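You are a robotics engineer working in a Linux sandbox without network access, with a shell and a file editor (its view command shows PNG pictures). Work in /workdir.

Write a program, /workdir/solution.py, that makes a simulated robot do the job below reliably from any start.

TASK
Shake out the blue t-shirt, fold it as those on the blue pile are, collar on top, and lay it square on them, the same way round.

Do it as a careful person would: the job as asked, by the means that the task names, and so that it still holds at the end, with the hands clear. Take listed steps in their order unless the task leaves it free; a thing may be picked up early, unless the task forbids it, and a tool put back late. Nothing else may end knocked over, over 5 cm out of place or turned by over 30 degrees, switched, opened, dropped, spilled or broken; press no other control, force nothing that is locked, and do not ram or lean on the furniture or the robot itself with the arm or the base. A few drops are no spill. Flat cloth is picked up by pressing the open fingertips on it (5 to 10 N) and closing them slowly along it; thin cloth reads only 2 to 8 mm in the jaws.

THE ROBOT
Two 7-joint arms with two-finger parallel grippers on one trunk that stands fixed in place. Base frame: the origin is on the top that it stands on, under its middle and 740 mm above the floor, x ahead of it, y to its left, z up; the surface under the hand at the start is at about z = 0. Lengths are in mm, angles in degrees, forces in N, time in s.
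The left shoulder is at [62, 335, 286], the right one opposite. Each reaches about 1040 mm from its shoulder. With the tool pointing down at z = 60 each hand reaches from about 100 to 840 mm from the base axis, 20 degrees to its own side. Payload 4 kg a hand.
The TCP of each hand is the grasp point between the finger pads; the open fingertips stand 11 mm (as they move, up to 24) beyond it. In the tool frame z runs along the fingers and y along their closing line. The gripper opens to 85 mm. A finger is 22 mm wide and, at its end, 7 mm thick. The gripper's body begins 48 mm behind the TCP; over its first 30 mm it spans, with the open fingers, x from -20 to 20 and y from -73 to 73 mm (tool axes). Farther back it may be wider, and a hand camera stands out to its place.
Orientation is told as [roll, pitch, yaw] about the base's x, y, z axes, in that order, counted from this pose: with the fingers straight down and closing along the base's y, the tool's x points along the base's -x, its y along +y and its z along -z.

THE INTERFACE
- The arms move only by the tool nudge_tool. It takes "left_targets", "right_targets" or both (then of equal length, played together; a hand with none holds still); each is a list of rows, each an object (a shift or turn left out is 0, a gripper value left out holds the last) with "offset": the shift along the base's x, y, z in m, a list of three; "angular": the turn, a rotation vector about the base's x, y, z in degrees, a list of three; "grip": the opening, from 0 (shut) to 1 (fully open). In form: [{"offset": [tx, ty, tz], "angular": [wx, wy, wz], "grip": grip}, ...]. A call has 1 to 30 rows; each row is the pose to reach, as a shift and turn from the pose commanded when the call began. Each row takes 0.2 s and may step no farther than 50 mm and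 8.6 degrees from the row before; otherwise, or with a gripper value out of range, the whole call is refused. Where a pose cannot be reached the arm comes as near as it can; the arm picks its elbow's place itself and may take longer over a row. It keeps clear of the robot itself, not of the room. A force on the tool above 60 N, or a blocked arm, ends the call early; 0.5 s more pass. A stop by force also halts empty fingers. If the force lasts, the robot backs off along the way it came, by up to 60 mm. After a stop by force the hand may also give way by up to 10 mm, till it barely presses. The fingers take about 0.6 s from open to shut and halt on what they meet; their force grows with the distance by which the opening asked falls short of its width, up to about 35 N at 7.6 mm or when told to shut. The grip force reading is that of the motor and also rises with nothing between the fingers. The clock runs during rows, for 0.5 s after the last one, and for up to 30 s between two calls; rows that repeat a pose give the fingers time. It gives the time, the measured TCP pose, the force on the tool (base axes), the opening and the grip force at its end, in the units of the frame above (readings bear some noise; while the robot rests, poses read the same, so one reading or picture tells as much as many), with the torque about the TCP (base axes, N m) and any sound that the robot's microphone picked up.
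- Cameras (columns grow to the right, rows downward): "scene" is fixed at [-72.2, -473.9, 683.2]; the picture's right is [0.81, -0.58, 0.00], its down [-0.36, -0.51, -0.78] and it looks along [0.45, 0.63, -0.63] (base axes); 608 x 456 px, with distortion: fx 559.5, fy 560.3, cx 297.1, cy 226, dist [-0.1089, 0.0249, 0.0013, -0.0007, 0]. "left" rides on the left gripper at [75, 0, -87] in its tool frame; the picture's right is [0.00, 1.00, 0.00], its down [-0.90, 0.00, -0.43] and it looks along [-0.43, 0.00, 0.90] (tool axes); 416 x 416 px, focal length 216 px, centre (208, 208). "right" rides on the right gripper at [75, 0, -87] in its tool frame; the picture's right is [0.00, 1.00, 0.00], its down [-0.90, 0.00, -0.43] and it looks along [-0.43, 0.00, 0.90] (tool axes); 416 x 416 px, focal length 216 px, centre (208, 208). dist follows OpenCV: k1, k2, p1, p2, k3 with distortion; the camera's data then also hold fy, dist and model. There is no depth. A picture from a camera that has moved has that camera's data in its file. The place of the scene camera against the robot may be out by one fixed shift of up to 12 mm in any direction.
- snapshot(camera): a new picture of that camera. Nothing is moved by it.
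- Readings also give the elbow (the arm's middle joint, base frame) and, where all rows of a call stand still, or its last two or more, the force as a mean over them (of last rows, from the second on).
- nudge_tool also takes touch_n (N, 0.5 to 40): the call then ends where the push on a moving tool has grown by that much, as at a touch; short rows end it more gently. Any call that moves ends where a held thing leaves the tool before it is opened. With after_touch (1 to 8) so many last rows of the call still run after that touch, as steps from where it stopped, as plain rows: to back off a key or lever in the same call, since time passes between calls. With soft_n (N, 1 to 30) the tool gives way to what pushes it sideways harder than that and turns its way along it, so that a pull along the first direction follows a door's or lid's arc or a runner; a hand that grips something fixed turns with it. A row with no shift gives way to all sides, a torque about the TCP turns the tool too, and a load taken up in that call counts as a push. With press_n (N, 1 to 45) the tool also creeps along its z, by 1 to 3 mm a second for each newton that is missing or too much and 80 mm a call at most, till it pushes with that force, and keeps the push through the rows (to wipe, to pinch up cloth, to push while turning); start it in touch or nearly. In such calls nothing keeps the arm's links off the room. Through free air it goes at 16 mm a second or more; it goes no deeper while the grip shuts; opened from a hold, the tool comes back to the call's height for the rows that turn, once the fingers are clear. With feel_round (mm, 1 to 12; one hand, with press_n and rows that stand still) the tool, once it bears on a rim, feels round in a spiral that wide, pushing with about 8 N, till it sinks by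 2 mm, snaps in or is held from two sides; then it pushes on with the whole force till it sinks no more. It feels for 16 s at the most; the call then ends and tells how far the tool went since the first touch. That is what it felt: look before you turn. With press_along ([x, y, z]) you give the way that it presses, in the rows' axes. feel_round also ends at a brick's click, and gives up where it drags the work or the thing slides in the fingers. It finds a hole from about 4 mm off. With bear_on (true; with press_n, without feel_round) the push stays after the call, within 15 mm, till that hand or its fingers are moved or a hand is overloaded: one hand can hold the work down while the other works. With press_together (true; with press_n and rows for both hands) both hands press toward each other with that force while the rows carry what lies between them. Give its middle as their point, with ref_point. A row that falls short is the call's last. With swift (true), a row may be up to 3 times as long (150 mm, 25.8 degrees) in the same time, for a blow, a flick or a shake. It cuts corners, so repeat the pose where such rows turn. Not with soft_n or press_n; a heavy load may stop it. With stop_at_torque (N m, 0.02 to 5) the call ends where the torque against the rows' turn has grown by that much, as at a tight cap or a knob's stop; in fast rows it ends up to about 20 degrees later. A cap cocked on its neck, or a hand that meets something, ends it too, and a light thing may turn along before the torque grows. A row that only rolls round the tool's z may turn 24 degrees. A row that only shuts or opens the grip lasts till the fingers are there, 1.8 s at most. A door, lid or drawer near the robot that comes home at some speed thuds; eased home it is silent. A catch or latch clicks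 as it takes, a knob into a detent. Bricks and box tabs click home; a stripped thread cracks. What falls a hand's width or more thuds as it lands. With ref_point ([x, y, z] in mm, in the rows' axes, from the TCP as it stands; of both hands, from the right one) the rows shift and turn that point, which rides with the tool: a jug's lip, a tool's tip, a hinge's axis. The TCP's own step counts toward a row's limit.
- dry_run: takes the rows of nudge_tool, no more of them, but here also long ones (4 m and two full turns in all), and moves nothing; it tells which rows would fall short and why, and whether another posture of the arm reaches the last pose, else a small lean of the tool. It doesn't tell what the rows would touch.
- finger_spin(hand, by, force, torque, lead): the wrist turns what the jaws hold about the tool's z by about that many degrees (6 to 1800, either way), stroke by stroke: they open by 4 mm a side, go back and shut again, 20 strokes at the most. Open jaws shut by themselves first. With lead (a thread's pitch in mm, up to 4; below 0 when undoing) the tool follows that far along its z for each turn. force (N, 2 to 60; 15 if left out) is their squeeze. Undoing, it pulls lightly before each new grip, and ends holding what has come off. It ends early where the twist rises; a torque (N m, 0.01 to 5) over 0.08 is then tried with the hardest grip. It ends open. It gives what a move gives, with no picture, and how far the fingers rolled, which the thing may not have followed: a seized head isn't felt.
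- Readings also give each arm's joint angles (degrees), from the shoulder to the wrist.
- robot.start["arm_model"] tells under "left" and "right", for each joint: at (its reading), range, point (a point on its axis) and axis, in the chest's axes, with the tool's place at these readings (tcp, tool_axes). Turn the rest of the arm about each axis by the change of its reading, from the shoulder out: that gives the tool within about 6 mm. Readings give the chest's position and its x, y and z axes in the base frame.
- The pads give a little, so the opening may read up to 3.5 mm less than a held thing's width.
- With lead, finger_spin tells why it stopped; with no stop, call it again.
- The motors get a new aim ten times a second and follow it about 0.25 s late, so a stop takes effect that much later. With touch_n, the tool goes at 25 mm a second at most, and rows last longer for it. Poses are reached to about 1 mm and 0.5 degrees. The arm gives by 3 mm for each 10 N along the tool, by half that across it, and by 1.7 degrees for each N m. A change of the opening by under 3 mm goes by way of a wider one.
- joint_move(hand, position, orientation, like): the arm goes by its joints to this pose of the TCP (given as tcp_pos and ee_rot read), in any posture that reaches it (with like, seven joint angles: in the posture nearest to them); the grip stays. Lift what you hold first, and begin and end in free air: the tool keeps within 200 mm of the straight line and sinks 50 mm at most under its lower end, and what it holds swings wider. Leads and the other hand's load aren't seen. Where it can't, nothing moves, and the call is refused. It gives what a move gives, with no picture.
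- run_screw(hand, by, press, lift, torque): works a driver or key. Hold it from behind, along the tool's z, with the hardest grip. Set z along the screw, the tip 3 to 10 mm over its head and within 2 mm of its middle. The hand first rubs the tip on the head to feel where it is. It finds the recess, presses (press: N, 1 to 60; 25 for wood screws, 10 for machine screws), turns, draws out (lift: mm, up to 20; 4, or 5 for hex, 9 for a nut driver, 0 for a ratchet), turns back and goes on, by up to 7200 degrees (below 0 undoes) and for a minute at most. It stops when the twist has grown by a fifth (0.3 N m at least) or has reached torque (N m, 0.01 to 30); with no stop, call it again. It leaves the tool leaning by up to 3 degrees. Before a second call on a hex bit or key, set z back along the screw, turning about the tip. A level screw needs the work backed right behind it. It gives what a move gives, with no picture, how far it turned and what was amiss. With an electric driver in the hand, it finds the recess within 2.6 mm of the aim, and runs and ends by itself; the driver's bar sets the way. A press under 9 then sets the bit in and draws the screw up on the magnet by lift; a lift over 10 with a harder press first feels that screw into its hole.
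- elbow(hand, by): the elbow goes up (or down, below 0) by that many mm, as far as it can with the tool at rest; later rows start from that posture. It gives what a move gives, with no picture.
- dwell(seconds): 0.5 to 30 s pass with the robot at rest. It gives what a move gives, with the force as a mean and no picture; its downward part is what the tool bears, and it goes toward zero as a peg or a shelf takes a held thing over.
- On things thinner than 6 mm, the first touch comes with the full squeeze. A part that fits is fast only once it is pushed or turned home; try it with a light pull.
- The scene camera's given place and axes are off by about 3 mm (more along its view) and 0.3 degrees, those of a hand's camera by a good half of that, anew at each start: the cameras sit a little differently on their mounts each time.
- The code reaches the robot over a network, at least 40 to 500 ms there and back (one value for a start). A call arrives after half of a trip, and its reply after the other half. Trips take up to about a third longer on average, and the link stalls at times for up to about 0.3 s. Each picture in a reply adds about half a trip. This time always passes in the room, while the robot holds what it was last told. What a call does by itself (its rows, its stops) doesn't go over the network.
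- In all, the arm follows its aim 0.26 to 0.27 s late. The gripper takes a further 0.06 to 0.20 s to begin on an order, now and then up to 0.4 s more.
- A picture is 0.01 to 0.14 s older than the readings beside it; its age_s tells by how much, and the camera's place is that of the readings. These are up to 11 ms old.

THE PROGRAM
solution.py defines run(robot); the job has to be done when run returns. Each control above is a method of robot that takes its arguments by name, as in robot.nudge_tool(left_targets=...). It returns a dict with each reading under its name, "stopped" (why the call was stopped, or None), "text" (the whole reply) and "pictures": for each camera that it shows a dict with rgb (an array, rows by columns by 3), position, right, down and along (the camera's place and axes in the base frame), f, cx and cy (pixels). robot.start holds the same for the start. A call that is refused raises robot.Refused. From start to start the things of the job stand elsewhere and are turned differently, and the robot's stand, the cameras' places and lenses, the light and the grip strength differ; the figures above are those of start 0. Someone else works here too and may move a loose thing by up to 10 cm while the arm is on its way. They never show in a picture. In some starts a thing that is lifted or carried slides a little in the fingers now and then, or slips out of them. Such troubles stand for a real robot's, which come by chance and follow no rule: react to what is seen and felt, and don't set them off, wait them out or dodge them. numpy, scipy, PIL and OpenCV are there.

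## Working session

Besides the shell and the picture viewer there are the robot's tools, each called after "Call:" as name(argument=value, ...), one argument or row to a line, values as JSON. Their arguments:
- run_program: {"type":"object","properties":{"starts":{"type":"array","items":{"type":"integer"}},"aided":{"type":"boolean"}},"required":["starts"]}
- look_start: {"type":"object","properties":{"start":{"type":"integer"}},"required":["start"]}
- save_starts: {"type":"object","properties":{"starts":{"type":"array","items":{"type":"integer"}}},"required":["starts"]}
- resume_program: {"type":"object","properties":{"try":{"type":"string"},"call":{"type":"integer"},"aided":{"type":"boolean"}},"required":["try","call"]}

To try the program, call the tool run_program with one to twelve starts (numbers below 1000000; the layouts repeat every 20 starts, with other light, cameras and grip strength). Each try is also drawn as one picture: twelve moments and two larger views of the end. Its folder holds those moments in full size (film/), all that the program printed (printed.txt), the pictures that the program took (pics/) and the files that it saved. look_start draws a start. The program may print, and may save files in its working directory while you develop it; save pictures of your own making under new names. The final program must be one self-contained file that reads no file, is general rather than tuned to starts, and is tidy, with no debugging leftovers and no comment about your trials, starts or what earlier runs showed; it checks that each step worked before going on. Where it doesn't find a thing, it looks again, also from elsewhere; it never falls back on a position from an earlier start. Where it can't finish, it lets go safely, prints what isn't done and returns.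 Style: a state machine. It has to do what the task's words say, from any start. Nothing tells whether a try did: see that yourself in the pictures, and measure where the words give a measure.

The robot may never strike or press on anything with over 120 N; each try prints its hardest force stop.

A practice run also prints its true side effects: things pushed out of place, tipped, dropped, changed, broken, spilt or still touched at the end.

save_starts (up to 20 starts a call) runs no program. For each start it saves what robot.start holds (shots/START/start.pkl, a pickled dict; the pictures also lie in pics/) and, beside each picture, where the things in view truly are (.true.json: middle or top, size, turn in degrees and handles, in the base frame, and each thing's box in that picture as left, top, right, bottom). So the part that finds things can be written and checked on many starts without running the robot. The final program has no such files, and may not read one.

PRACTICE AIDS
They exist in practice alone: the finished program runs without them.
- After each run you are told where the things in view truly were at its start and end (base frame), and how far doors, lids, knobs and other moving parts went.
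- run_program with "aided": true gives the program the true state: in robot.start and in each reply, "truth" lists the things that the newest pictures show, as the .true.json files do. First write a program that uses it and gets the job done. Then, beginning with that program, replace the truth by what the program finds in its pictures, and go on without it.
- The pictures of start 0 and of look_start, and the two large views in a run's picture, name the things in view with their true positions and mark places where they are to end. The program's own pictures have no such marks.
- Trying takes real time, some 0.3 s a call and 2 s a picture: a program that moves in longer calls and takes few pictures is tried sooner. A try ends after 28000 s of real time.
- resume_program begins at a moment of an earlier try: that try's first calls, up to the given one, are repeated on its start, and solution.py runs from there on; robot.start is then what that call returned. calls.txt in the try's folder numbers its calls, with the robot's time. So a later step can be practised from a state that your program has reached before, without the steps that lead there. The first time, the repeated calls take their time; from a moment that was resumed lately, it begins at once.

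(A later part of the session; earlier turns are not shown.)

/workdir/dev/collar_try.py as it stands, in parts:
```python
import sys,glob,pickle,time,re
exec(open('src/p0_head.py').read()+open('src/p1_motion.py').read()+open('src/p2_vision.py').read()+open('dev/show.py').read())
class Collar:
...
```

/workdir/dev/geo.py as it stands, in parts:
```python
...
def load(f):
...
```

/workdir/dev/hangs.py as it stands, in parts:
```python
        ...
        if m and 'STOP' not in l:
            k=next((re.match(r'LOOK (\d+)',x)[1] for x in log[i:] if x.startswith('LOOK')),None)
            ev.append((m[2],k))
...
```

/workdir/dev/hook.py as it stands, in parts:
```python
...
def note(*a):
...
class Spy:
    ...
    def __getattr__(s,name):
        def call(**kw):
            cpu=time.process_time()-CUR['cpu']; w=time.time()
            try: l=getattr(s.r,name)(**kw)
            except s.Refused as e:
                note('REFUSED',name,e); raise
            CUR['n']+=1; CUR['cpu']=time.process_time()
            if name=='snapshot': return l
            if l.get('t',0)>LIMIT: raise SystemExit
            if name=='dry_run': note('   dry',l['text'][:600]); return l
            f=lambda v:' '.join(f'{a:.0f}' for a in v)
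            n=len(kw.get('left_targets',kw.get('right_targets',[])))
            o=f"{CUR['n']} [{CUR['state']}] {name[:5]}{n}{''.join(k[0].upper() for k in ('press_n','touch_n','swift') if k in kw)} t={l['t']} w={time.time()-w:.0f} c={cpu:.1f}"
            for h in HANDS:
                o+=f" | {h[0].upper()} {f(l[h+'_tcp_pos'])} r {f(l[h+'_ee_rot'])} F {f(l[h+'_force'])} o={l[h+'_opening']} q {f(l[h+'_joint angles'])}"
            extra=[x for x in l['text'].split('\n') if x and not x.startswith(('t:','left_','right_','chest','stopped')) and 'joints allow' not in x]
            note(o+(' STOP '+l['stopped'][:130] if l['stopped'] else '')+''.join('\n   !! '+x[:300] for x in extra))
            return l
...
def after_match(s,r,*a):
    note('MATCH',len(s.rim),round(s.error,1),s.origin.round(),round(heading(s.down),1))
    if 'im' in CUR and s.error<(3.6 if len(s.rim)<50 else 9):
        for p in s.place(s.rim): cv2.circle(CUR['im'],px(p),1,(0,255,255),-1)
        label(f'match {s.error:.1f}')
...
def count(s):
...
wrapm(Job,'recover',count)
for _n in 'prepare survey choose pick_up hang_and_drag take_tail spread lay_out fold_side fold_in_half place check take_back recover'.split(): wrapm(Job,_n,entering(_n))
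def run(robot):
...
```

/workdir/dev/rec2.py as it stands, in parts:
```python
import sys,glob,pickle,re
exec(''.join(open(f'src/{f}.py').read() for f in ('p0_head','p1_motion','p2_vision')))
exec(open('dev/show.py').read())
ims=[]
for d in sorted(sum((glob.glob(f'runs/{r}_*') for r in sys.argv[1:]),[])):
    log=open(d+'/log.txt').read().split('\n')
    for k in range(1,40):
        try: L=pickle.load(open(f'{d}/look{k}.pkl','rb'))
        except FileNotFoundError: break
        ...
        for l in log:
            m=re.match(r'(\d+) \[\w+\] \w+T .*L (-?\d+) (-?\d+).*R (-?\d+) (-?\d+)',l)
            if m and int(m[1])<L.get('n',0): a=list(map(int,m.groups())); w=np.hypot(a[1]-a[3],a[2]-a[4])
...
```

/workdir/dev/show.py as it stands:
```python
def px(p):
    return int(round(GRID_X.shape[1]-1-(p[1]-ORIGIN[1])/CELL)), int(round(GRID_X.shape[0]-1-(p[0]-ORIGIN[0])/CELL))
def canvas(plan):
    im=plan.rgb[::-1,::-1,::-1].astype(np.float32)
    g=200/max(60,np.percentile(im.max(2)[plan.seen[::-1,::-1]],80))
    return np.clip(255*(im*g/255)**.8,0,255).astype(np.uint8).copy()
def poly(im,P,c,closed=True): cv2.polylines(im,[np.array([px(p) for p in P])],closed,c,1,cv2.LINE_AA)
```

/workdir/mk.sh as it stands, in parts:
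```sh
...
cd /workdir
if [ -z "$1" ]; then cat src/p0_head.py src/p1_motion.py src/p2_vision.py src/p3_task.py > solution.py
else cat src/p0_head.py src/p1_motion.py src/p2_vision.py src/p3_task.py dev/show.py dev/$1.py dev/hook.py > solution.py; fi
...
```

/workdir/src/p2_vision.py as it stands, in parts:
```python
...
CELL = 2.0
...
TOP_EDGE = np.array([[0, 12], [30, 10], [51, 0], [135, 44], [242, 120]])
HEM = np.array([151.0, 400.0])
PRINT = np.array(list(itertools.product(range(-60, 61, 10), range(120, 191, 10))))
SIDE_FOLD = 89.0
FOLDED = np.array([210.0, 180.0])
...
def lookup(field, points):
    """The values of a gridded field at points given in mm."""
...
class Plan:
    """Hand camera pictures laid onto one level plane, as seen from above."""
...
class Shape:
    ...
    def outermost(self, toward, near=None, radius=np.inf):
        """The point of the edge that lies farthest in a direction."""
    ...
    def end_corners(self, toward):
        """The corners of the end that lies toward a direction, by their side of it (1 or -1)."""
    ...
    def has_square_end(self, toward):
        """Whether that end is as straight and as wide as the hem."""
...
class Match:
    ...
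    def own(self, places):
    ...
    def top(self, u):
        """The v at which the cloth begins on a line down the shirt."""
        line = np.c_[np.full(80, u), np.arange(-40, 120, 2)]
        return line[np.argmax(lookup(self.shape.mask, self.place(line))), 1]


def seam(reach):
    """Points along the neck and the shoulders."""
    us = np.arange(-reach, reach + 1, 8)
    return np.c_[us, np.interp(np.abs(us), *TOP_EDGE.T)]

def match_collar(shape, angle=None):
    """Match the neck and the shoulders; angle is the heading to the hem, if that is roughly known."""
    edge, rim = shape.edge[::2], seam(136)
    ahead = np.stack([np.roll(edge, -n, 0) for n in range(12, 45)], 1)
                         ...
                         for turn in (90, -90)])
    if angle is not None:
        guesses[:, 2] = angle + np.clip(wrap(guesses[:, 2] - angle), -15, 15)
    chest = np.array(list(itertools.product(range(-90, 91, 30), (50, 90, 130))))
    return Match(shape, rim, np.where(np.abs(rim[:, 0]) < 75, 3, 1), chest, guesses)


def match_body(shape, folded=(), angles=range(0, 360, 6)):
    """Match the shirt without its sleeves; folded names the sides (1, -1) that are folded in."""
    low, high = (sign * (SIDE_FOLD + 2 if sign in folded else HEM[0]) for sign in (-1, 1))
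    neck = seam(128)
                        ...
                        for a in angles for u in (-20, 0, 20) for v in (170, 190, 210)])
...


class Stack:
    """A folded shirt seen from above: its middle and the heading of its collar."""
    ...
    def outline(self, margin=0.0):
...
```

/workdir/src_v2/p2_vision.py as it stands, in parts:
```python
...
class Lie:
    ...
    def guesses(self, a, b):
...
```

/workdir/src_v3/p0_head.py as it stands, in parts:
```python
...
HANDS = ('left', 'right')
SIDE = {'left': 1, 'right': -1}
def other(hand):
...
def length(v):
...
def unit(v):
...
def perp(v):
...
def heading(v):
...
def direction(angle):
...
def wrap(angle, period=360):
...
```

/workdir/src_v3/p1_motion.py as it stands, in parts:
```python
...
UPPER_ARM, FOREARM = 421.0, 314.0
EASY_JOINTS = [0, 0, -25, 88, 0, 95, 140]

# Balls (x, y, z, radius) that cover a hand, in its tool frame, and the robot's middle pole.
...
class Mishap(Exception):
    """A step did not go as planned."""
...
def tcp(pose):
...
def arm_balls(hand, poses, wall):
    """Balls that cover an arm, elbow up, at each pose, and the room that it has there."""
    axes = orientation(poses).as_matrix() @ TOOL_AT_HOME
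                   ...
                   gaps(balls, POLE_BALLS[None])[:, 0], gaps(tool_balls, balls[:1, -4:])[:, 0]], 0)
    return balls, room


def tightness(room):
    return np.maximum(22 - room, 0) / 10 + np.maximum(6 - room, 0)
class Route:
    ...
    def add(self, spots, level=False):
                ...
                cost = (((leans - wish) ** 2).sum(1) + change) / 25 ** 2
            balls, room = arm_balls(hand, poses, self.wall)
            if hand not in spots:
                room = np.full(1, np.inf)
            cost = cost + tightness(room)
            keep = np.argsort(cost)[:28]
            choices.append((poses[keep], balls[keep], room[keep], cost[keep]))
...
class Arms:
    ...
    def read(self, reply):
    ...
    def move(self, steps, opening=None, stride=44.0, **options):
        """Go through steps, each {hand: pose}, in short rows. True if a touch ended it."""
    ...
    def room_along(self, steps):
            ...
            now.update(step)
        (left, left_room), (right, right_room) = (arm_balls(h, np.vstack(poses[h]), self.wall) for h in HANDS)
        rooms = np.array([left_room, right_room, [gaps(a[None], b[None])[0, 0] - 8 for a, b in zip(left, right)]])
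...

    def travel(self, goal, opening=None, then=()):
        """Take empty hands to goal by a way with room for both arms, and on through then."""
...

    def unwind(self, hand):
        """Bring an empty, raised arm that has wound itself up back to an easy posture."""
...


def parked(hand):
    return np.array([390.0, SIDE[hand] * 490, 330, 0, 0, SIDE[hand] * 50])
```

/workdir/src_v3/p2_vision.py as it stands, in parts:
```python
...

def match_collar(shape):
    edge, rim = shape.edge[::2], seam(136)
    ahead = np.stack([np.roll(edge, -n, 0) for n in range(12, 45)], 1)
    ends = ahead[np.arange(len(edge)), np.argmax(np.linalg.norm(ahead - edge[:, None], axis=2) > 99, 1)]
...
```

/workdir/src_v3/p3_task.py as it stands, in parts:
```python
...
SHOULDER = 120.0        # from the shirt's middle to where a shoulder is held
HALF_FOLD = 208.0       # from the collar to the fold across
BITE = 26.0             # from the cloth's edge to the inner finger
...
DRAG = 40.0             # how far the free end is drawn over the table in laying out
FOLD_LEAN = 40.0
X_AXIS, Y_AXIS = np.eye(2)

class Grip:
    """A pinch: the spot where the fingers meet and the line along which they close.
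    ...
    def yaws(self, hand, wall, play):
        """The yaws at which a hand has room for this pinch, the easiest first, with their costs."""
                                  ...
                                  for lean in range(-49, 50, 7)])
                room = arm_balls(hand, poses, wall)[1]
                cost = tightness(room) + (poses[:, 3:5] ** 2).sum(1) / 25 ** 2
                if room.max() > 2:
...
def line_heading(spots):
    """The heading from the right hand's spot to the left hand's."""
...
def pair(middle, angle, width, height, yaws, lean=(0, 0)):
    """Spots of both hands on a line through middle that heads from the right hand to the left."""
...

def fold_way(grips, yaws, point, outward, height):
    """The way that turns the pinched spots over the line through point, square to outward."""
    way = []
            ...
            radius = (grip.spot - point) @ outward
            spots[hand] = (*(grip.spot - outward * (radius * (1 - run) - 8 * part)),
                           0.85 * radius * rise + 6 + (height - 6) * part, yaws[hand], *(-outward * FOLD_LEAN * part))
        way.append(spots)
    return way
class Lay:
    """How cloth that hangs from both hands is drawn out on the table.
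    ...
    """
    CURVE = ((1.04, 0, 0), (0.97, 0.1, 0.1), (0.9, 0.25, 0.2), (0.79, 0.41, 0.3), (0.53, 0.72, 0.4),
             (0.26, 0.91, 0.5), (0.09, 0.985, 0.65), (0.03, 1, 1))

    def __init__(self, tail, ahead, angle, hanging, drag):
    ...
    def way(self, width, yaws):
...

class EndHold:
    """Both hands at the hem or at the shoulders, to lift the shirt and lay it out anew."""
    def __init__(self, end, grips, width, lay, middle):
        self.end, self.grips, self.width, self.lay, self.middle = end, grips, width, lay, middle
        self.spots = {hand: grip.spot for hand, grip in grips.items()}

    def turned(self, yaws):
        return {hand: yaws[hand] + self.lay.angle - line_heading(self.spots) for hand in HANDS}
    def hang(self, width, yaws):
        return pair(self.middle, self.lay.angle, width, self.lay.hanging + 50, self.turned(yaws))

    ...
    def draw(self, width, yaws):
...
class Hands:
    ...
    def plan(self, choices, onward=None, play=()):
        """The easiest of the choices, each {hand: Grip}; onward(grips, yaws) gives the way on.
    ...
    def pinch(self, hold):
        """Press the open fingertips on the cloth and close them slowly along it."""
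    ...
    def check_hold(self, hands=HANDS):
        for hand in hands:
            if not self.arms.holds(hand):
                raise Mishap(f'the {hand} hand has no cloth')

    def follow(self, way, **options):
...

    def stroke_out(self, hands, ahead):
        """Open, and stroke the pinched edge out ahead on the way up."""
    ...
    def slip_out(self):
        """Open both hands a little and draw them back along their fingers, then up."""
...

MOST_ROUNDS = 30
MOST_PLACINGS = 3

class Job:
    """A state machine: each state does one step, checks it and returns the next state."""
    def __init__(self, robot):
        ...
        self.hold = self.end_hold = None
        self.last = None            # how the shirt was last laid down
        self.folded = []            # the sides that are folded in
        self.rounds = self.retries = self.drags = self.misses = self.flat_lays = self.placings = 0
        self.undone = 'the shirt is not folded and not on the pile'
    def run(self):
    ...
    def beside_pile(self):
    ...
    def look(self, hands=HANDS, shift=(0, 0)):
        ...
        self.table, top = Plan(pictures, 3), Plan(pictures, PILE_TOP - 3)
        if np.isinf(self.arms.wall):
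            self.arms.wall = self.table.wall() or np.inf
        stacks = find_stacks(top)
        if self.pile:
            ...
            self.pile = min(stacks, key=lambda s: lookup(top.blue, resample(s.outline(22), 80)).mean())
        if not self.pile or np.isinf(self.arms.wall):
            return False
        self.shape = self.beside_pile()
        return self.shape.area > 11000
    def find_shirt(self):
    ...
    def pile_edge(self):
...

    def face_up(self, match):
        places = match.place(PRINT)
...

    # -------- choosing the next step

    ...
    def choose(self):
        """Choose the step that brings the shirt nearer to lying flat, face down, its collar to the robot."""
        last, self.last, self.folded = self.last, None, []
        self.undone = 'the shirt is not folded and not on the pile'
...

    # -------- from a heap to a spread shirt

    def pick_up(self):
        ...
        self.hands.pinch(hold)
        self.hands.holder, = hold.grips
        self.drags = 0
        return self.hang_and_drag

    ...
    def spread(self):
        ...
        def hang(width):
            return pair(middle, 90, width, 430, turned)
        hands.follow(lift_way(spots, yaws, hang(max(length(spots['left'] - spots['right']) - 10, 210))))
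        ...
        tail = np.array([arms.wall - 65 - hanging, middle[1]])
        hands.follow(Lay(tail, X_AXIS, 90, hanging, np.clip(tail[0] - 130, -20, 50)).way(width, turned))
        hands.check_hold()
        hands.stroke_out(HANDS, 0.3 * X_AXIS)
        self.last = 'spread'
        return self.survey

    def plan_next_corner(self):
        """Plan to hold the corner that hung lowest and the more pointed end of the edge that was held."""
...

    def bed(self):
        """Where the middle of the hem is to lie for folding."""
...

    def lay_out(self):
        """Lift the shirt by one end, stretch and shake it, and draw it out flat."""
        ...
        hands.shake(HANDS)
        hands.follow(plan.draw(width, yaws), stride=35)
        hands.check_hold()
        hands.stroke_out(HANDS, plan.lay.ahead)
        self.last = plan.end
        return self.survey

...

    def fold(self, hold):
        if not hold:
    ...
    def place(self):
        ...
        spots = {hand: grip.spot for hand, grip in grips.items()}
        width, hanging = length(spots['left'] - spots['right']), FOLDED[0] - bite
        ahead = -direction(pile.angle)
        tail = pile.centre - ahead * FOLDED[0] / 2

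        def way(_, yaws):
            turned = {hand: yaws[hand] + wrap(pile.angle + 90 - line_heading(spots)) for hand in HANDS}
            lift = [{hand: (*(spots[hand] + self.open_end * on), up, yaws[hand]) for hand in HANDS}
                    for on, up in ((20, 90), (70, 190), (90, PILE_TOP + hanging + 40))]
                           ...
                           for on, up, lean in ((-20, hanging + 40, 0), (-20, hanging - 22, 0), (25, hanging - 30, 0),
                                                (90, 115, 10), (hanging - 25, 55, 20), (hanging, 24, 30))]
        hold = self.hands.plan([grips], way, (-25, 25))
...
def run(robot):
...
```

```bash
cd /workdir && python - <<'E'
def sub(s,a,b):
    assert s.count(a)==1,(s.count(a),a)
    return s.replace(a,b)
p='src/p1_motion.py'; s=open(p).read()
s=sub(s,"EASY_JOINTS = [0, 0, -25, 88, 0, 95, 140]\n","")
s=sub(s,'''    """Balls that cover an arm, elbow up, at each pose, and the room that it has there."""''',
'''    """Balls that cover an arm, elbow up, at each pose, the room that it has there and how awkward it is."""''')
s=sub(s,'''    return balls, room


def tightness''','''    curl = np.degrees(np.arctan2((np.cross(wrist - elbow, axes[:, :, 2]) * np.cross(up, out)).sum(1),
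                                 ((wrist - elbow) * axes[:, :, 2]).sum(1)))
    strain = np.maximum([(8 - curl) / 16, (120 - wrist[:, 0]) / 50, (300 - span[:, 0]) / 40], 0)
    return balls, room, (strain ** 2).sum(0)


def tightness''')
s=sub(s,'''            balls, room = arm_balls(hand, poses, self.wall)
            if hand not in spots:
                room = np.full(1, np.inf)
            cost = cost + tightness(room)
''','''            balls, room, strain = arm_balls(hand, poses, self.wall)
            if hand in spots:
                cost = cost + tightness(room) + strain
            else:
                room = np.full(1, np.inf)
''')
s=sub(s,"(left, left_room), (right, right_room) = (arm_balls(h, np.vstack(poses[h]), self.wall) for h in HANDS)",
"(left, left_room), (right, right_room) = (arm_balls(h, np.vstack(poses[h]), self.wall)[:2] for h in HANDS)")
a=s.index("    def unwind(self, hand):"); b=s.index("def parked(hand)")
s=s[:a]+'''    def unwind(self, hand, alone=False):
        """Bring an empty, raised arm that has wound itself up back to an easy posture.

        A wrist that has turned over is turned back where it is nearly straight, with the other hand parked.
        """
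        joints = self.reply[hand + '_joint angles']
        if abs(joints[4]) > 80 or joints[5] < 0:
            if alone:
                return
            goal = {hand: np.array([335.0, -60 * SIDE[hand], 160, -16, 24 * SIDE[hand], 0]),
                    other(hand): parked(other(hand))}
            like = [52, 17, 0, 125, 0, 10, 135]
        elif abs(joints[0]) > 65 or not -95 < joints[2] < 25 or joints[6] < 0:
            goal = {hand: np.array([240.0, 250 * SIDE[hand], 400, 0, 0, 0])}
            like = [0, 0, -25, 88, 0, 95, 140]
        else:
            return
        try:
            self.travel(goal)
        except Mishap:
            pass
        try:
            reply = self.robot.joint_move(hand=hand, position=tcp(goal[hand]).tolist(), like=like,
                                          orientation=orientation(goal[hand]).as_euler('xyz', degrees=True).tolist())
        except self.robot.Refused:
            return
        self.pose[hand][5] = 0
        self.read(reply)


'''+s[b:]
open(p,'w').write(s)

p='src/p2_vision.py'; s=open(p).read()
s=sub(s,'''def match_collar(shape, angle=None):
    """Match the neck and the shoulders; angle is the heading to the hem, if that is roughly known."""
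''','''def match_collar(shape):
    """Match the neck and the shoulders."""
''')
s=sub(s,'''    if angle is not None:
        guesses[:, 2] = angle + np.clip(wrap(guesses[:, 2] - angle), -15, 15)
''','')
s=sub(s,"HEM = np.array([151.0, 400.0])\nPRINT = np.array(list(itertools.product(range(-60, 61, 10), range(120, 191, 10))))\n","HEM = np.array([152.0, 400.0])\n")
s=sub(s,'''def match_body(shape, folded=(), angles=range(0, 360, 6)):
    """Match the shirt without its sleeves; folded names the sides (1, -1) that are folded in."""
''','''def match_body(shape, down=None, folded=()):
    """Match the shirt without its sleeves.

    down is the way from the collar to the hem, if that is roughly known, and folded names the
    sides (1, -1) that are folded in.
    """
    angles = range(0, 360, 6) if down is None else heading(down) + np.arange(-18, 19, 6)
''')
open(p,'w').write(s)

p='src/p3_task.py'; s=open(p).read()
s=sub(s,"HALF_FOLD = 208.0 ","HALF_FOLD = 210.0 ")
s=sub(s,"FOLD_LEAN = 40.0\n","FOOT = 72.0             # how far the robot's foot stands out toward the wall\n")
s=sub(s,'''                room = arm_balls(hand, poses, wall)[1]
                cost = tightness(room) + (poses''','''                _, room, strain = arm_balls(hand, poses, wall)
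                cost = tightness(room) + strain + (poses''')
s=sub(s,'''def fold_way(grips, yaws, point, outward, height):
    """The way that turns the pinched spots over the line through point, square to outward."""''',
'''def fold_way(grips, yaws, point, outward, height, lean):
    """The way that turns the pinched spots over the line through point, square to outward.

    A hand that closes slantwise to that line turns as the cloth does, so as not to twist it.
    """''')
s=sub(s,'''            spots[hand] = (*(grip.spot - outward * (radius * (1 - run) - 8 * part)),
                           0.85 * radius * rise + 6 + (height - 6) * part, yaws[hand], *(-outward * FOLD_LEAN * part))
''','''            turn = 2 * wrap(heading(outward) - heading(grip.closing))
            spots[hand] = (*(grip.spot - outward * (radius * (1 - run) - 8 * part)),
                           0.85 * radius * rise + 6 + (height - 6) * part,
                           yaws[hand] + turn * (1 - run) / 2, *(-outward * lean * part))
''')
s=sub(s,'''    CURVE = ((1.04, 0, 0), (0.97, 0.1, 0.1), (0.9, 0.25, 0.2), (0.79, 0.41, 0.3), (0.53, 0.72, 0.4),
             (0.26, 0.91, 0.5), (0.09, 0.985, 0.65), (0.03, 1, 1))
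''','''    CURVE = ((1.16, -0.05, 0), (1.06, -0.05, 0), (0.97, 0.04, 0.1), (0.9, 0.19, 0.2), (0.79, 0.36, 0.3),
             (0.53, 0.69, 0.4), (0.26, 0.9, 0.5), (0.09, 0.985, 0.65), (0.03, 1, 1))
''')
a=s.index("class EndHold:"); b=s.index("    def turned(self, yaws):")
s=s[:a]+'''class End:
    """The hem or the shoulders of a spread shirt, with a pinch for each side (1, -1) of it."""

    def __init__(self, name, grips, width, v):
        self.name, self.grips, self.width = name, grips, width
        self.hanging = HEM[1] - v - BITE + 4


def hem_end(shape, down):
    corners = shape.end_corners(down)
    if not 225 < length(corners[1] - corners[-1]) < 345:
        return None
    grips = {sign: Grip(corner - sign * 12 * perp(down) - (BITE - 3) * down, down, True)
             for sign, corner in corners.items()}
    return End('hem', grips, 2 * HEM[0] - 28, 0)


def shoulder_end(match):
    grips = {sign: Grip(match.place([sign * SHOULDER, match.top(sign * SHOULDER) + BITE]), -match.down, True)
             for sign in (1, -1)}
    return End('shoulders', grips, 2 * SHOULDER, np.interp(SHOULDER, *TOP_EDGE.T))


class EndHold:
    """Both hands at one end of the shirt, to lift it, shake it over middle and lay it out anew."""

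    def __init__(self, end, left_sign, lay, middle):
        self.end, self.width, self.lay, self.middle = end.name, end.width, lay, middle
        self.grips = {hand: end.grips[left_sign * SIDE[hand]] for hand in HANDS}
        self.spots = {hand: grip.spot for hand, grip in self.grips.items()}

'''+s[b:]
s=sub(s,"self.lay.hanging + 50, self.turned","self.lay.hanging + 60, self.turned")
s=sub(s,'''    def stroke_out(self, hands, ahead):''','''    def draw(self, way):
        """Let the hanging cloth come to rest where way begins, and draw it out."""
        self.follow(way[:1], stride=35)
        self.follow(way[1:], stride=35)
        self.check_hold()

    def stroke_out(self, hands, ahead):''')
s=sub(s,"MOST_ROUNDS = 30\n","MOST_ROUNDS = 36\nMOST_LAYS = 8           # before the shirt is taken up as a heap again\n")
s=sub(s,'''        self.last = None            # how the shirt was last laid down
''','''        self.held = None            # what the shirt was last laid down by: 'corners', 'hem' or 'shoulders'
        self.down = None            # the way from its collar to its hem that this should have given
''')
s=sub(s,"self.drags = self.misses = self.flat_lays","self.drags = self.lays = self.flat_lays")
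s=sub(s,'''        for hand in hands:
            self.arms.unwind(hand)
        return pictures''','''        for hand in hands:
            self.arms.unwind(hand, alone=len(hands) == 1)
        return pictures''')
s=sub(s,'''        if np.isinf(self.arms.wall):
            self.arms.wall = self.table.wall() or np.inf
        stacks''','''        stacks''')
s=sub(s,'''        if not self.pile or np.isinf(self.arms.wall):
            return False
''','''        if self.pile and np.isinf(self.arms.wall):
            self.arms.wall = self.table.wall(self.pile.outline(15)[:, 0].max()) or np.inf
        if np.isinf(self.arms.wall):
            return False
''')
a=s.index("    def face_up(self, match):"); b=s.index("    # -------- choosing the next step")
s=s[:a]+'''    def face_up(self):
        return (self.table.pale & (self.shape.distance < -6)).sum() * CELL ** 2 > 2000

'''+s[b:]
a=s.index("        last, self.last, self.folded = self.last"); b=s.index("    # -------- from a heap")
s=s[:a]+'''        held, down = self.held, self.down
        self.held, self.down, self.folded = None, None, []
        self.undone = 'the shirt is not folded and not on the pile'
        self.body = match_body(self.shape, down)
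        if self.ready_to_fold():
            return self.fold_side
        self.flat_lays += self.body.error < 7 and not self.face_up()
        self.lays += 1
        if self.lays <= MOST_LAYS and self.shape.area > 55000:
            if self.plan_lay_out([end for end in self.free_ends(held, down) if end]):
                return self.lay_out
            if held == 'corners' and self.plan_next_corner():
                return self.take_corners
        return self.pick_up

    def free_ends(self, held, down):
        """The ends that the shirt can be taken by, the better one first."""
        shape, body = self.shape, self.body
        if body.error < (8 if down is None else 14):
            ends = [hem_end(shape, body.down), shoulder_end(body)]
            return (ends[::-1] if held == 'hem' else ends)[:2 if body.error < 9 else 1]
        collar = match_collar(shape)
        if collar.error < 3.7 and (held != 'corners' or 25 < abs(heading(collar.down)) < 100):
            return [shoulder_end(collar)]
        return [hem_end(shape, -X_AXIS)] if shape.has_square_end(-X_AXIS) else []

    def ready_to_fold(self):
        """The demands on flatness ease with each further laying out."""
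        body = self.body
        spans = body.own(self.shape.edge)[:, 0]
        sleeves_out = min(spans.max(), -spans.min()) > 170 or self.flat_lays > 6
        collar_out = self.held_collar_error() < 2.8 + 0.3 * self.flat_lays
        return (not self.face_up() and abs(heading(body.down)) < 20 and body.origin[0] > FOOT - 5
                and sleeves_out and collar_out and body.error < min(4.2 + 0.4 * self.flat_lays, 7)
                and all(self.plan_side_fold(sign) for sign in (1, -1)))

    def held_collar_error(self):
        return np.abs(lookup(self.shape.distance, self.body.place(seam(96)))).mean()

'''+s[b:]
s=sub(s,'''        self.hands.holder, = hold.grips
        self.drags = 0
''','''        self.hands.holder, = hold.grips
        self.drags = self.lays = 0
''')
s=sub(s,"return pair(middle, 90, width, 430, turned)","return pair(middle, 90, width, 440, turned)")
s=sub(s,'''        hands.follow(Lay(tail, X_AXIS, 90, hanging, np.clip(tail[0] - 130, -20, 50)).way(width, turned))
        hands.check_hold()
        hands.stroke_out(HANDS, 0.3 * X_AXIS)
        self.last = 'spread'
        return self.survey
''','''        hands.draw(Lay(tail, X_AXIS, 90, hanging, np.clip(tail[0] - 115, -25, 50)).way(width, turned))
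        hands.stroke_out(HANDS, 0.3 * X_AXIS)
        self.held, self.down = ('hem', X_AXIS) if 230 < width < 286 else ('corners', None)
        return self.survey

    def take_corners(self):
        self.hands.pinch(self.hold)
        return self.spread
''')
a=s.index("    def bed(self):"); b=s.index("    def lay_out(self):")
s=s[:a]+'''    def lays_for(self, end, sideways):
        """The ways to lay the shirt out from one end, each with the place at which it is shaken."""
        wall, edge = self.arms.wall, self.pile_edge()
        if sideways:
            x, y = min(wall - 215, 370), edge + 65
            middle = np.array([x, y + HEM[1] / 2])
            return [(Lay(np.array([x, y + HEM[1]]), -Y_AXIS, 180, end.hanging, DRAG), middle),
                    (Lay(np.array([x, y]), Y_AXIS, 0, end.hanging, DRAG), middle)]
        collar, y = (min(wall, 650) + FOOT - HEM[1]) / 2, max(edge + 260, 30)
        if end.name == 'hem':
            lay = Lay(np.array([collar, y]), X_AXIS, 90, end.hanging, np.clip(collar - FOOT - 22, 0, DRAG))
        else:
            hem = min(collar + HEM[1], wall - 55)
            lay = Lay(np.array([hem, y]), -X_AXIS, 90, end.hanging, min(DRAG, wall - 45 - hem))
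        return [(lay, np.array([wall - 210, y]))]

    def plan_lay_out(self, ends):
        """Plan to lay the shirt face down. Where the hands would cross for that, it first turns by a quarter."""
        left_sign = -1 if self.face_up() else 1
        for end, sideways in itertools.product(ends, (False, True)):
            holds = [EndHold(end, -left_sign if sideways else left_sign, *lay) for lay in self.lays_for(end, sideways)]
            for hold in sorted(holds, key=lambda hold: abs(line_heading(hold.spots) - hold.lay.angle)):
                if abs(line_heading(hold.spots) - 90) < 115 and all(map(self.off_pile, hold.spots.values())):
                    self.end_hold, self.hold = hold, self.hands.plan([hold.grips], hold.whole_way, (-25, 25))
                    if self.hold:
                        return True
        return False

'''+s[b:]
s=sub(s,'''        hands.follow(plan.draw(width, yaws), stride=35)
        hands.check_hold()
        hands.stroke_out(HANDS, plan.lay.ahead)
        self.last = plan.end
''','''        hands.draw(plan.draw(width, yaws))
        hands.stroke_out(HANDS, plan.lay.ahead)
        self.held, self.down = plan.end, plan.lay.ahead * (1 if plan.end == 'hem' else -1)
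''')
a=s.index("    def fold(self, hold):"); b=s.index("        spots = {hand: grip.spot for hand, grip in grips.items()}\n        width, hanging = length(spots['left']")
s=s[:a]+'''    def turn_over(self, hold):
        if not hold:
            raise Mishap('the arms have no room for the fold')
        self.hands.pinch(hold)
        self.arms.move(hold.onward, stride=25)
        self.hands.check_hold()

    def see_fold(self):
        if not self.find_shirt():
            raise Mishap('the shirt is not in view')

    def plan_side_fold(self, sign):
        body = self.body
        outward = sign * body.across
        tip = self.shape.outermost(unit(outward - 0.15 * body.down), body.place([sign * 200, 110]), 110)
        sleeve = Grip(tip - BITE * outward + 4 * body.down, outward, True)
        hem = Grip(self.shape.end_corners(body.down)[sign] - (BITE - 5) * outward - 10 * body.down, outward, True)
        point = body.place([sign * SIDE_FOLD, 0])
        return self.hands.plan([{hand: sleeve, other(hand): hem} for hand in HANDS],
                               lambda grips, yaws: fold_way(grips, yaws, point, outward, 20, 40), (-25, 25))

    def fold_side(self):
        """Fold one side, with its sleeve, onto the back."""
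        sign = -1 if self.folded else 1
        self.turn_over(self.plan_side_fold(sign))
        self.hands.slip_out()
        self.see_fold()
        self.folded.append(sign)
        self.body = match_body(self.shape, self.body.down, self.folded)
        spans = self.body.own(self.shape.edge)[:, 0]
        if self.body.error > 8 or any((sign * spans).max() > SIDE_FOLD + 24 for sign in self.folded):
            print('The side fold is not neat.')
            return self.choose
        return self.fold_in_half if len(self.folded) == 2 else self.fold_side

    def fold_in_half(self):
        """Fold the hem over to the collar, holding its two corners."""
        body, corners = self.body, self.shape.end_corners(self.body.down)
        point = body.place([0, HALF_FOLD])

        def grip(sign, slant):
            return Grip(corners[sign] - 20 * (body.down + sign * body.across),
                        direction(heading(body.down) + sign * slant), True, height=8, jaws=38, tilt=8)
        choices = [{hand: grip(SIDE[hand], slant) for hand in HANDS} for slant in (45, 33, 57)]
        holds = (self.hands.plan([grips], lambda grips, yaws: fold_way(grips, yaws, point, body.down, 28, 0))
                 for grips in choices)
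        self.turn_over(next(filter(None, holds), None))
        self.hands.stroke_out(HANDS, -0.5 * body.down)
        self.see_fold()
        (left, near), (right, far) = (end(body.own(self.shape.edge), axis=0) for end in (np.min, np.max))
        if abs(near) > 18 or abs(far - FOLDED[0] - 3) > 25 or right - left > FOLDED[1] + 38:
            print('The fold across is not neat.')
            return self.choose
        return self.place

    # -------- onto the pile

    def place(self):
        """Carry the folded shirt by its fold, and draw it onto the pile from the collar's end."""
        pile, body, bite = self.pile, self.body, 34.0
        us, vs = body.own(self.shape.edge).T
        sides = {hand: SIDE[hand] * ((SIDE[hand] * us[vs > vs.max() - 70]).max() - 20) for hand in HANDS}
        fold = np.mean([vs[np.abs(us - side) < 8].max() for side in sides.values()])
        grips = {hand: Grip(body.place([side, fold - bite]), body.down, True, height=16, jaws=48, tilt=7)
                 for hand, side in sides.items()}
'''+s[b:]
s=sub(s,"length(spots['left'] - spots['right']), FOLDED[0] - bite","length(spots['left'] - spots['right']), fold - bite")
s=sub(s,"tail = pile.centre - ahead * FOLDED[0] / 2","tail = pile.centre - ahead * fold / 2")
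s=sub(s,"(*(spots[hand] + self.open_end * on), up","(*(spots[hand] - body.down * on), up")
s=sub(s,"(90, 115, 10), (hanging - 25, 55, 20), (hanging, 24, 30))]","(90, 115, 5), (hanging - 25, 55, 10), (hanging, 24, 15))]")
s=sub(s,"        self.last = None\n        self.rounds += 0.5","        self.held = self.down = None\n        self.rounds += 0.5")
open(p,'w').write(s)
E
grep -n "last\b" src/p3_task.py dev/hook.py | head -20
```

```text
src/p3_task.py:67:    last = figures({h: np.array(end[h][:2]) for h in HANDS}, end['left'][2], {h: end[h][3] for h in HANDS})
src/p3_task.py:68:    steps = [first + (last - first) * np.r_[[part] * 6, min(1, 1.4 * part)] for part in np.linspace(0, 1, 5)]
src/p3_task.py:284:        self.held = None            # what the shirt was last laid down by: 'corners', 'hem' or 'shoulders'
src/p3_task.py:426:        first, last = (edge + 70, edge + 560) if hand == 'left' else (edge + 530, edge + 60)
src/p3_task.py:433:        self.hands.follow({hand: spot} for spot in np.linspace([x, first, 480, yaw], [x, last, 16, yaw], 5))
dev/hook.py:46:    pickle.dump(dict(pictures=r,pose=s.arms.pose,done='placed' if placed else s.last,state=CUR['state'],holder=s.hands.holder,wall=s.arms.wall,n=CUR['n'],pile=s.pile and (s.pile.centre,s.pile.angle)),open(f"look{CUR['k']}.pkl",'wb'))
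```

```bash
cd /workdir && python - <<'E'
def sub(s,a,b):
    assert s.count(a)==1,(s.count(a),a)
    return s.replace(a,b)
p='src/p3_task.py'; s=open(p).read()
s=sub(s,'''             for sign in (1, -1)}
    return End('shoulders',''','''             for sign in (1, -1)}
    if not all(lookup(match.shape.mask, grip.spot) for grip in grips.values()):
        return None
    return End('shoulders',''')
s=sub(s,'''        collar_out = self.held_collar_error() < 2.8 + 0.3 * self.flat_lays
''','''        collar_out = body.collar_error() < 3.4 + 0.3 * self.flat_lays
''')
s=sub(s,'''    def held_collar_error(self):
        return np.abs(lookup(self.shape.distance, self.body.place(seam(96)))).mean()

''','')
open(p,'w').write(s)
p='src/p2_vision.py'; s=open(p).read()
s=sub(s,'''        return line[np.argmax(lookup(self.shape.mask, self.place(line))), 1]
''','''        return line[np.argmax(lookup(self.shape.mask, self.place(line))), 1]

    def collar_error(self):
        """How far the neck's outline departs from that of a flat one."""
        return lookup(self.shape.distance, self.place(seam(96))).std()
''')
open(p,'w').write(s)
p='dev/hook.py'; s=open(p).read()
s=s.replace("else s.last,state","else s.held,down=s.down,state")
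s=s.replace("note('MATCH',len(s.rim),round(s.error,1),s.origin.round(),round(heading(s.down),1))","note('MATCH',len(s.rim),round(s.error,1),'neck',round(float(s.collar_error()),1),s.origin.round(),round(heading(s.down),1))")
s=s.replace("s.error<(3.6 if len(s.rim)<50 else 9)","s.error<(3.7 if len(s.rim)<50 else 10)")
s=s.replace("take_tail spread lay_out","take_tail take_corners spread lay_out")
open(p,'w').write(s)
E
cat > dev/v4.py <<'E'

LIMIT=520; MISHAPS=5
SHOT_STATES=('fold_in_half','place')
def variant():
    note('VARIANT',K,time.ctime())
E
cat > dev/pol.py <<'E'
# policy on stored looks: pol.py out run...
import sys,glob,pickle,re,time
exec(''.join(open(f'src/{f}.py').read() for f in ('p0_head','p1_motion','p2_vision','p3_task')))
exec(open('dev/show.py').read())
class R:
    start={h+k:v for h in HANDS for k,v in (('_tcp_pos',np.array([295,SIDE[h]*175,478.])),('_ee_rot',[0,0,0]))}
ims=[]
for d in sorted(sum((glob.glob(f'runs/{r}*') for r in sys.argv[2:]),[])):
    log=open(d+'/log.txt').read().split('\n')
    for k in range(1,40):
        try: L=pickle.load(open(f'{d}/look{k}.pkl','rb'))
        except FileNotFoundError: break
        if L['state']!='survey' or not L['done']: continue
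        J=Job(R); J.pile=Stack(*L['pile']); J.arms.wall=L['wall']; J.table=Plan(L['pictures'],3); J.shape=J.beside_pile()
        if 'down' in L: J.held,J.down=L['done'],L['down']
        else:
          for l in log:
            m=re.match(r'(\d+) \[\w+\] \w+T .*L (-?\d+) (-?\d+).*R (-?\d+) (-?\d+)',l)
            if m and int(m[1])<L['n']: a=list(map(int,m.groups())); w=np.hypot(a[1]-a[3],a[2]-a[4])-14
            m=re.match(r'== lay_out (\w+) (\d+)',l)
            if m: ang=int(m[2])
            m=re.match(r'LOOK (\d+) ',l)
            if m and int(m[1])==k: break
          if L['done']=='spread': J.held,J.down=('hem',X_AXIS) if 230<w<286 else ('corners',None)
          else: J.held=L['done']; J.down=X_AXIS if ang==90 else (Y_AXIS if ang==0 else -Y_AXIS)*(1 if J.held=='hem' else -1)
        t=time.time(); held=J.held; st=J.choose().__name__; im=canvas(J.table)
        if st=='fold_side': J.hold=J.plan_side_fold(1)
        txt=f"{d[-2:]}:{k} {held} {J.body.error:.1f} n{J.body.collar_error():.1f} {st} "+(f"{J.end_hold.end} {J.end_hold.lay.angle}" if st=='lay_out' else '')
        if st!='pick_up':
            txt+=f' c{J.hold.cost:.0f}'
            for h,g in J.hold.grips.items():
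                e=direction(J.hold.down[h][5]+90); cv2.line(im,px(g.start-e*g.jaws/2),px(g.start+e*g.jaws/2),(0,255,255) if h=='left' else (255,0,255),2)
        print(txt,f'{time.time()-t:.1f}s')
        im=im[60:375,130:460].copy(); cv2.putText(im,txt,(2,308),0,.42,(0,0,255),1); ims.append(im)
rows=[np.hstack(ims[i:i+6]) for i in range(0,len(ims),6)]
cv2.imwrite(sys.argv[1],np.vstack([np.pad(r,((0,0),(0,rows[0].shape[1]-r.shape[1]),(0,0))) for r in rows]),[cv2.IMWRITE_JPEG_QUALITY,90])
E
(python dev/pol.py /tmp/a.jpg 010_start41 010_start42 010_start43 > /tmp/a.txt 2>&1 &) ; python dev/pol.py /tmp/b.jpg 010_start44 010_start47 010_start49; sleep 20; cat /tmp/a.txt
```

```text
44:4 corners 25.0 n11.7 pick_up  0.2s
44:5 hem 26.6 n21.3 pick_up  0.1s
44:9 corners 16.9 n19.3 take_corners  c6 0.5s
44:12 corners 16.5 n21.7 take_corners  c12 0.4s
44:13 hem 13.4 n9.6 pick_up  0.2s
44:14 corners 16.9 n36.1 take_corners  c0 0.3s
47:4 corners 14.2 n4.1 take_corners  c1 0.3s
47:5 corners 13.4 n20.0 lay_out shoulders 90 c33 1.6s
47:6 shoulders 4.5 n4.8 lay_out hem 90 c14 1.4s
47:7 hem 5.7 n7.1 lay_out hem 90 c38 1.8s
47:8 shoulders 5.1 n1.3 lay_out hem 90 c41 1.1s
49:5 corners 19.2 n5.7 take_corners  c6 0.3s
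49:6 hem 8.4 n8.3 lay_out shoulders 0 c18 1.4s
49:7 shoulders 9.4 n15.0 lay_out hem 90 c26 3.0s
49:10 corners 10.6 n6.6 lay_out hem 0 c14 0.6s
49:11 corners 16.2 n9.3 take_corners  c10 0.2s
49:12 corners 12.8 n23.8 lay_out hem 0 c12 1.1s
49:15 corners 10.6 n9.3 lay_out hem 0 c15 0.7s
49:16 corners 14.1 n5.8 take_corners  c1 0.3s
49:17 corners 9.5 n6.6 take_corners  c6 0.3s
41:4 corners 17.9 n5.7 take_corners  c5 0.3s
41:5 hem 5.4 n5.7 lay_out shoulders 90 c36 1.2s
41:6 hem 4.7 n5.6 lay_out shoulders 90 c34 0.5s
41:7 shoulders 4.1 n2.3 fold_side  c4 1.8s
41:8 hem 8.1 n4.2 lay_out shoulders 90 c29 0.6s
41:9 shoulders 4.3 n5.2 lay_out hem 90 c6 1.3s
41:10 hem 2.9 n3.3 fold_side  c4 2.0s
41:16 corners 20.2 n39.5 take_corners  c5 0.3s
42:4 corners 16.3 n5.6 pick_up  0.3s
42:7 corners 19.1 n6.8 take_corners  c5 0.3s
42:8 hem 10.7 n4.1 lay_out shoulders 90 c30 1.3s
42:11 corners 18.1 n39.1 lay_out shoulders 90 c28 1.8s
42:12 shoulders 9.6 n13.2 lay_out hem 180 c18 1.5s
42:15 corners 20.7 n41.0 take_corners  c6 0.4s
42:16 corners 7.6 n9.7 lay_out hem 0 c8 1.3s
42:17 hem 4.0 n7.3 lay_out shoulders 90 c28 1.2s
43:4 corners 17.5 n34.4 lay_out shoulders 0 c7 1.0s
43:5 shoulders 8.2 n7.9 lay_out hem 0 c8 0.6s
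43:8 corners 14.7 n22.1 lay_out shoulders 0 c6 0.8s
43:9 shoulders 6.2 n3.9 lay_out hem 90 c4 0.6s
43:10 hem 9.1 n6.5 lay_out shoulders 90 c27 0.2s
43:13 corners 15.5 n36.7 lay_out shoulders 180 c9 0.6s
43:14 shoulders 7.5 n11.5 lay_out hem 0 c8 0.6s
43:15 hem 3.6 n10.6 lay_out shoulders 90 c28 0.5s
```

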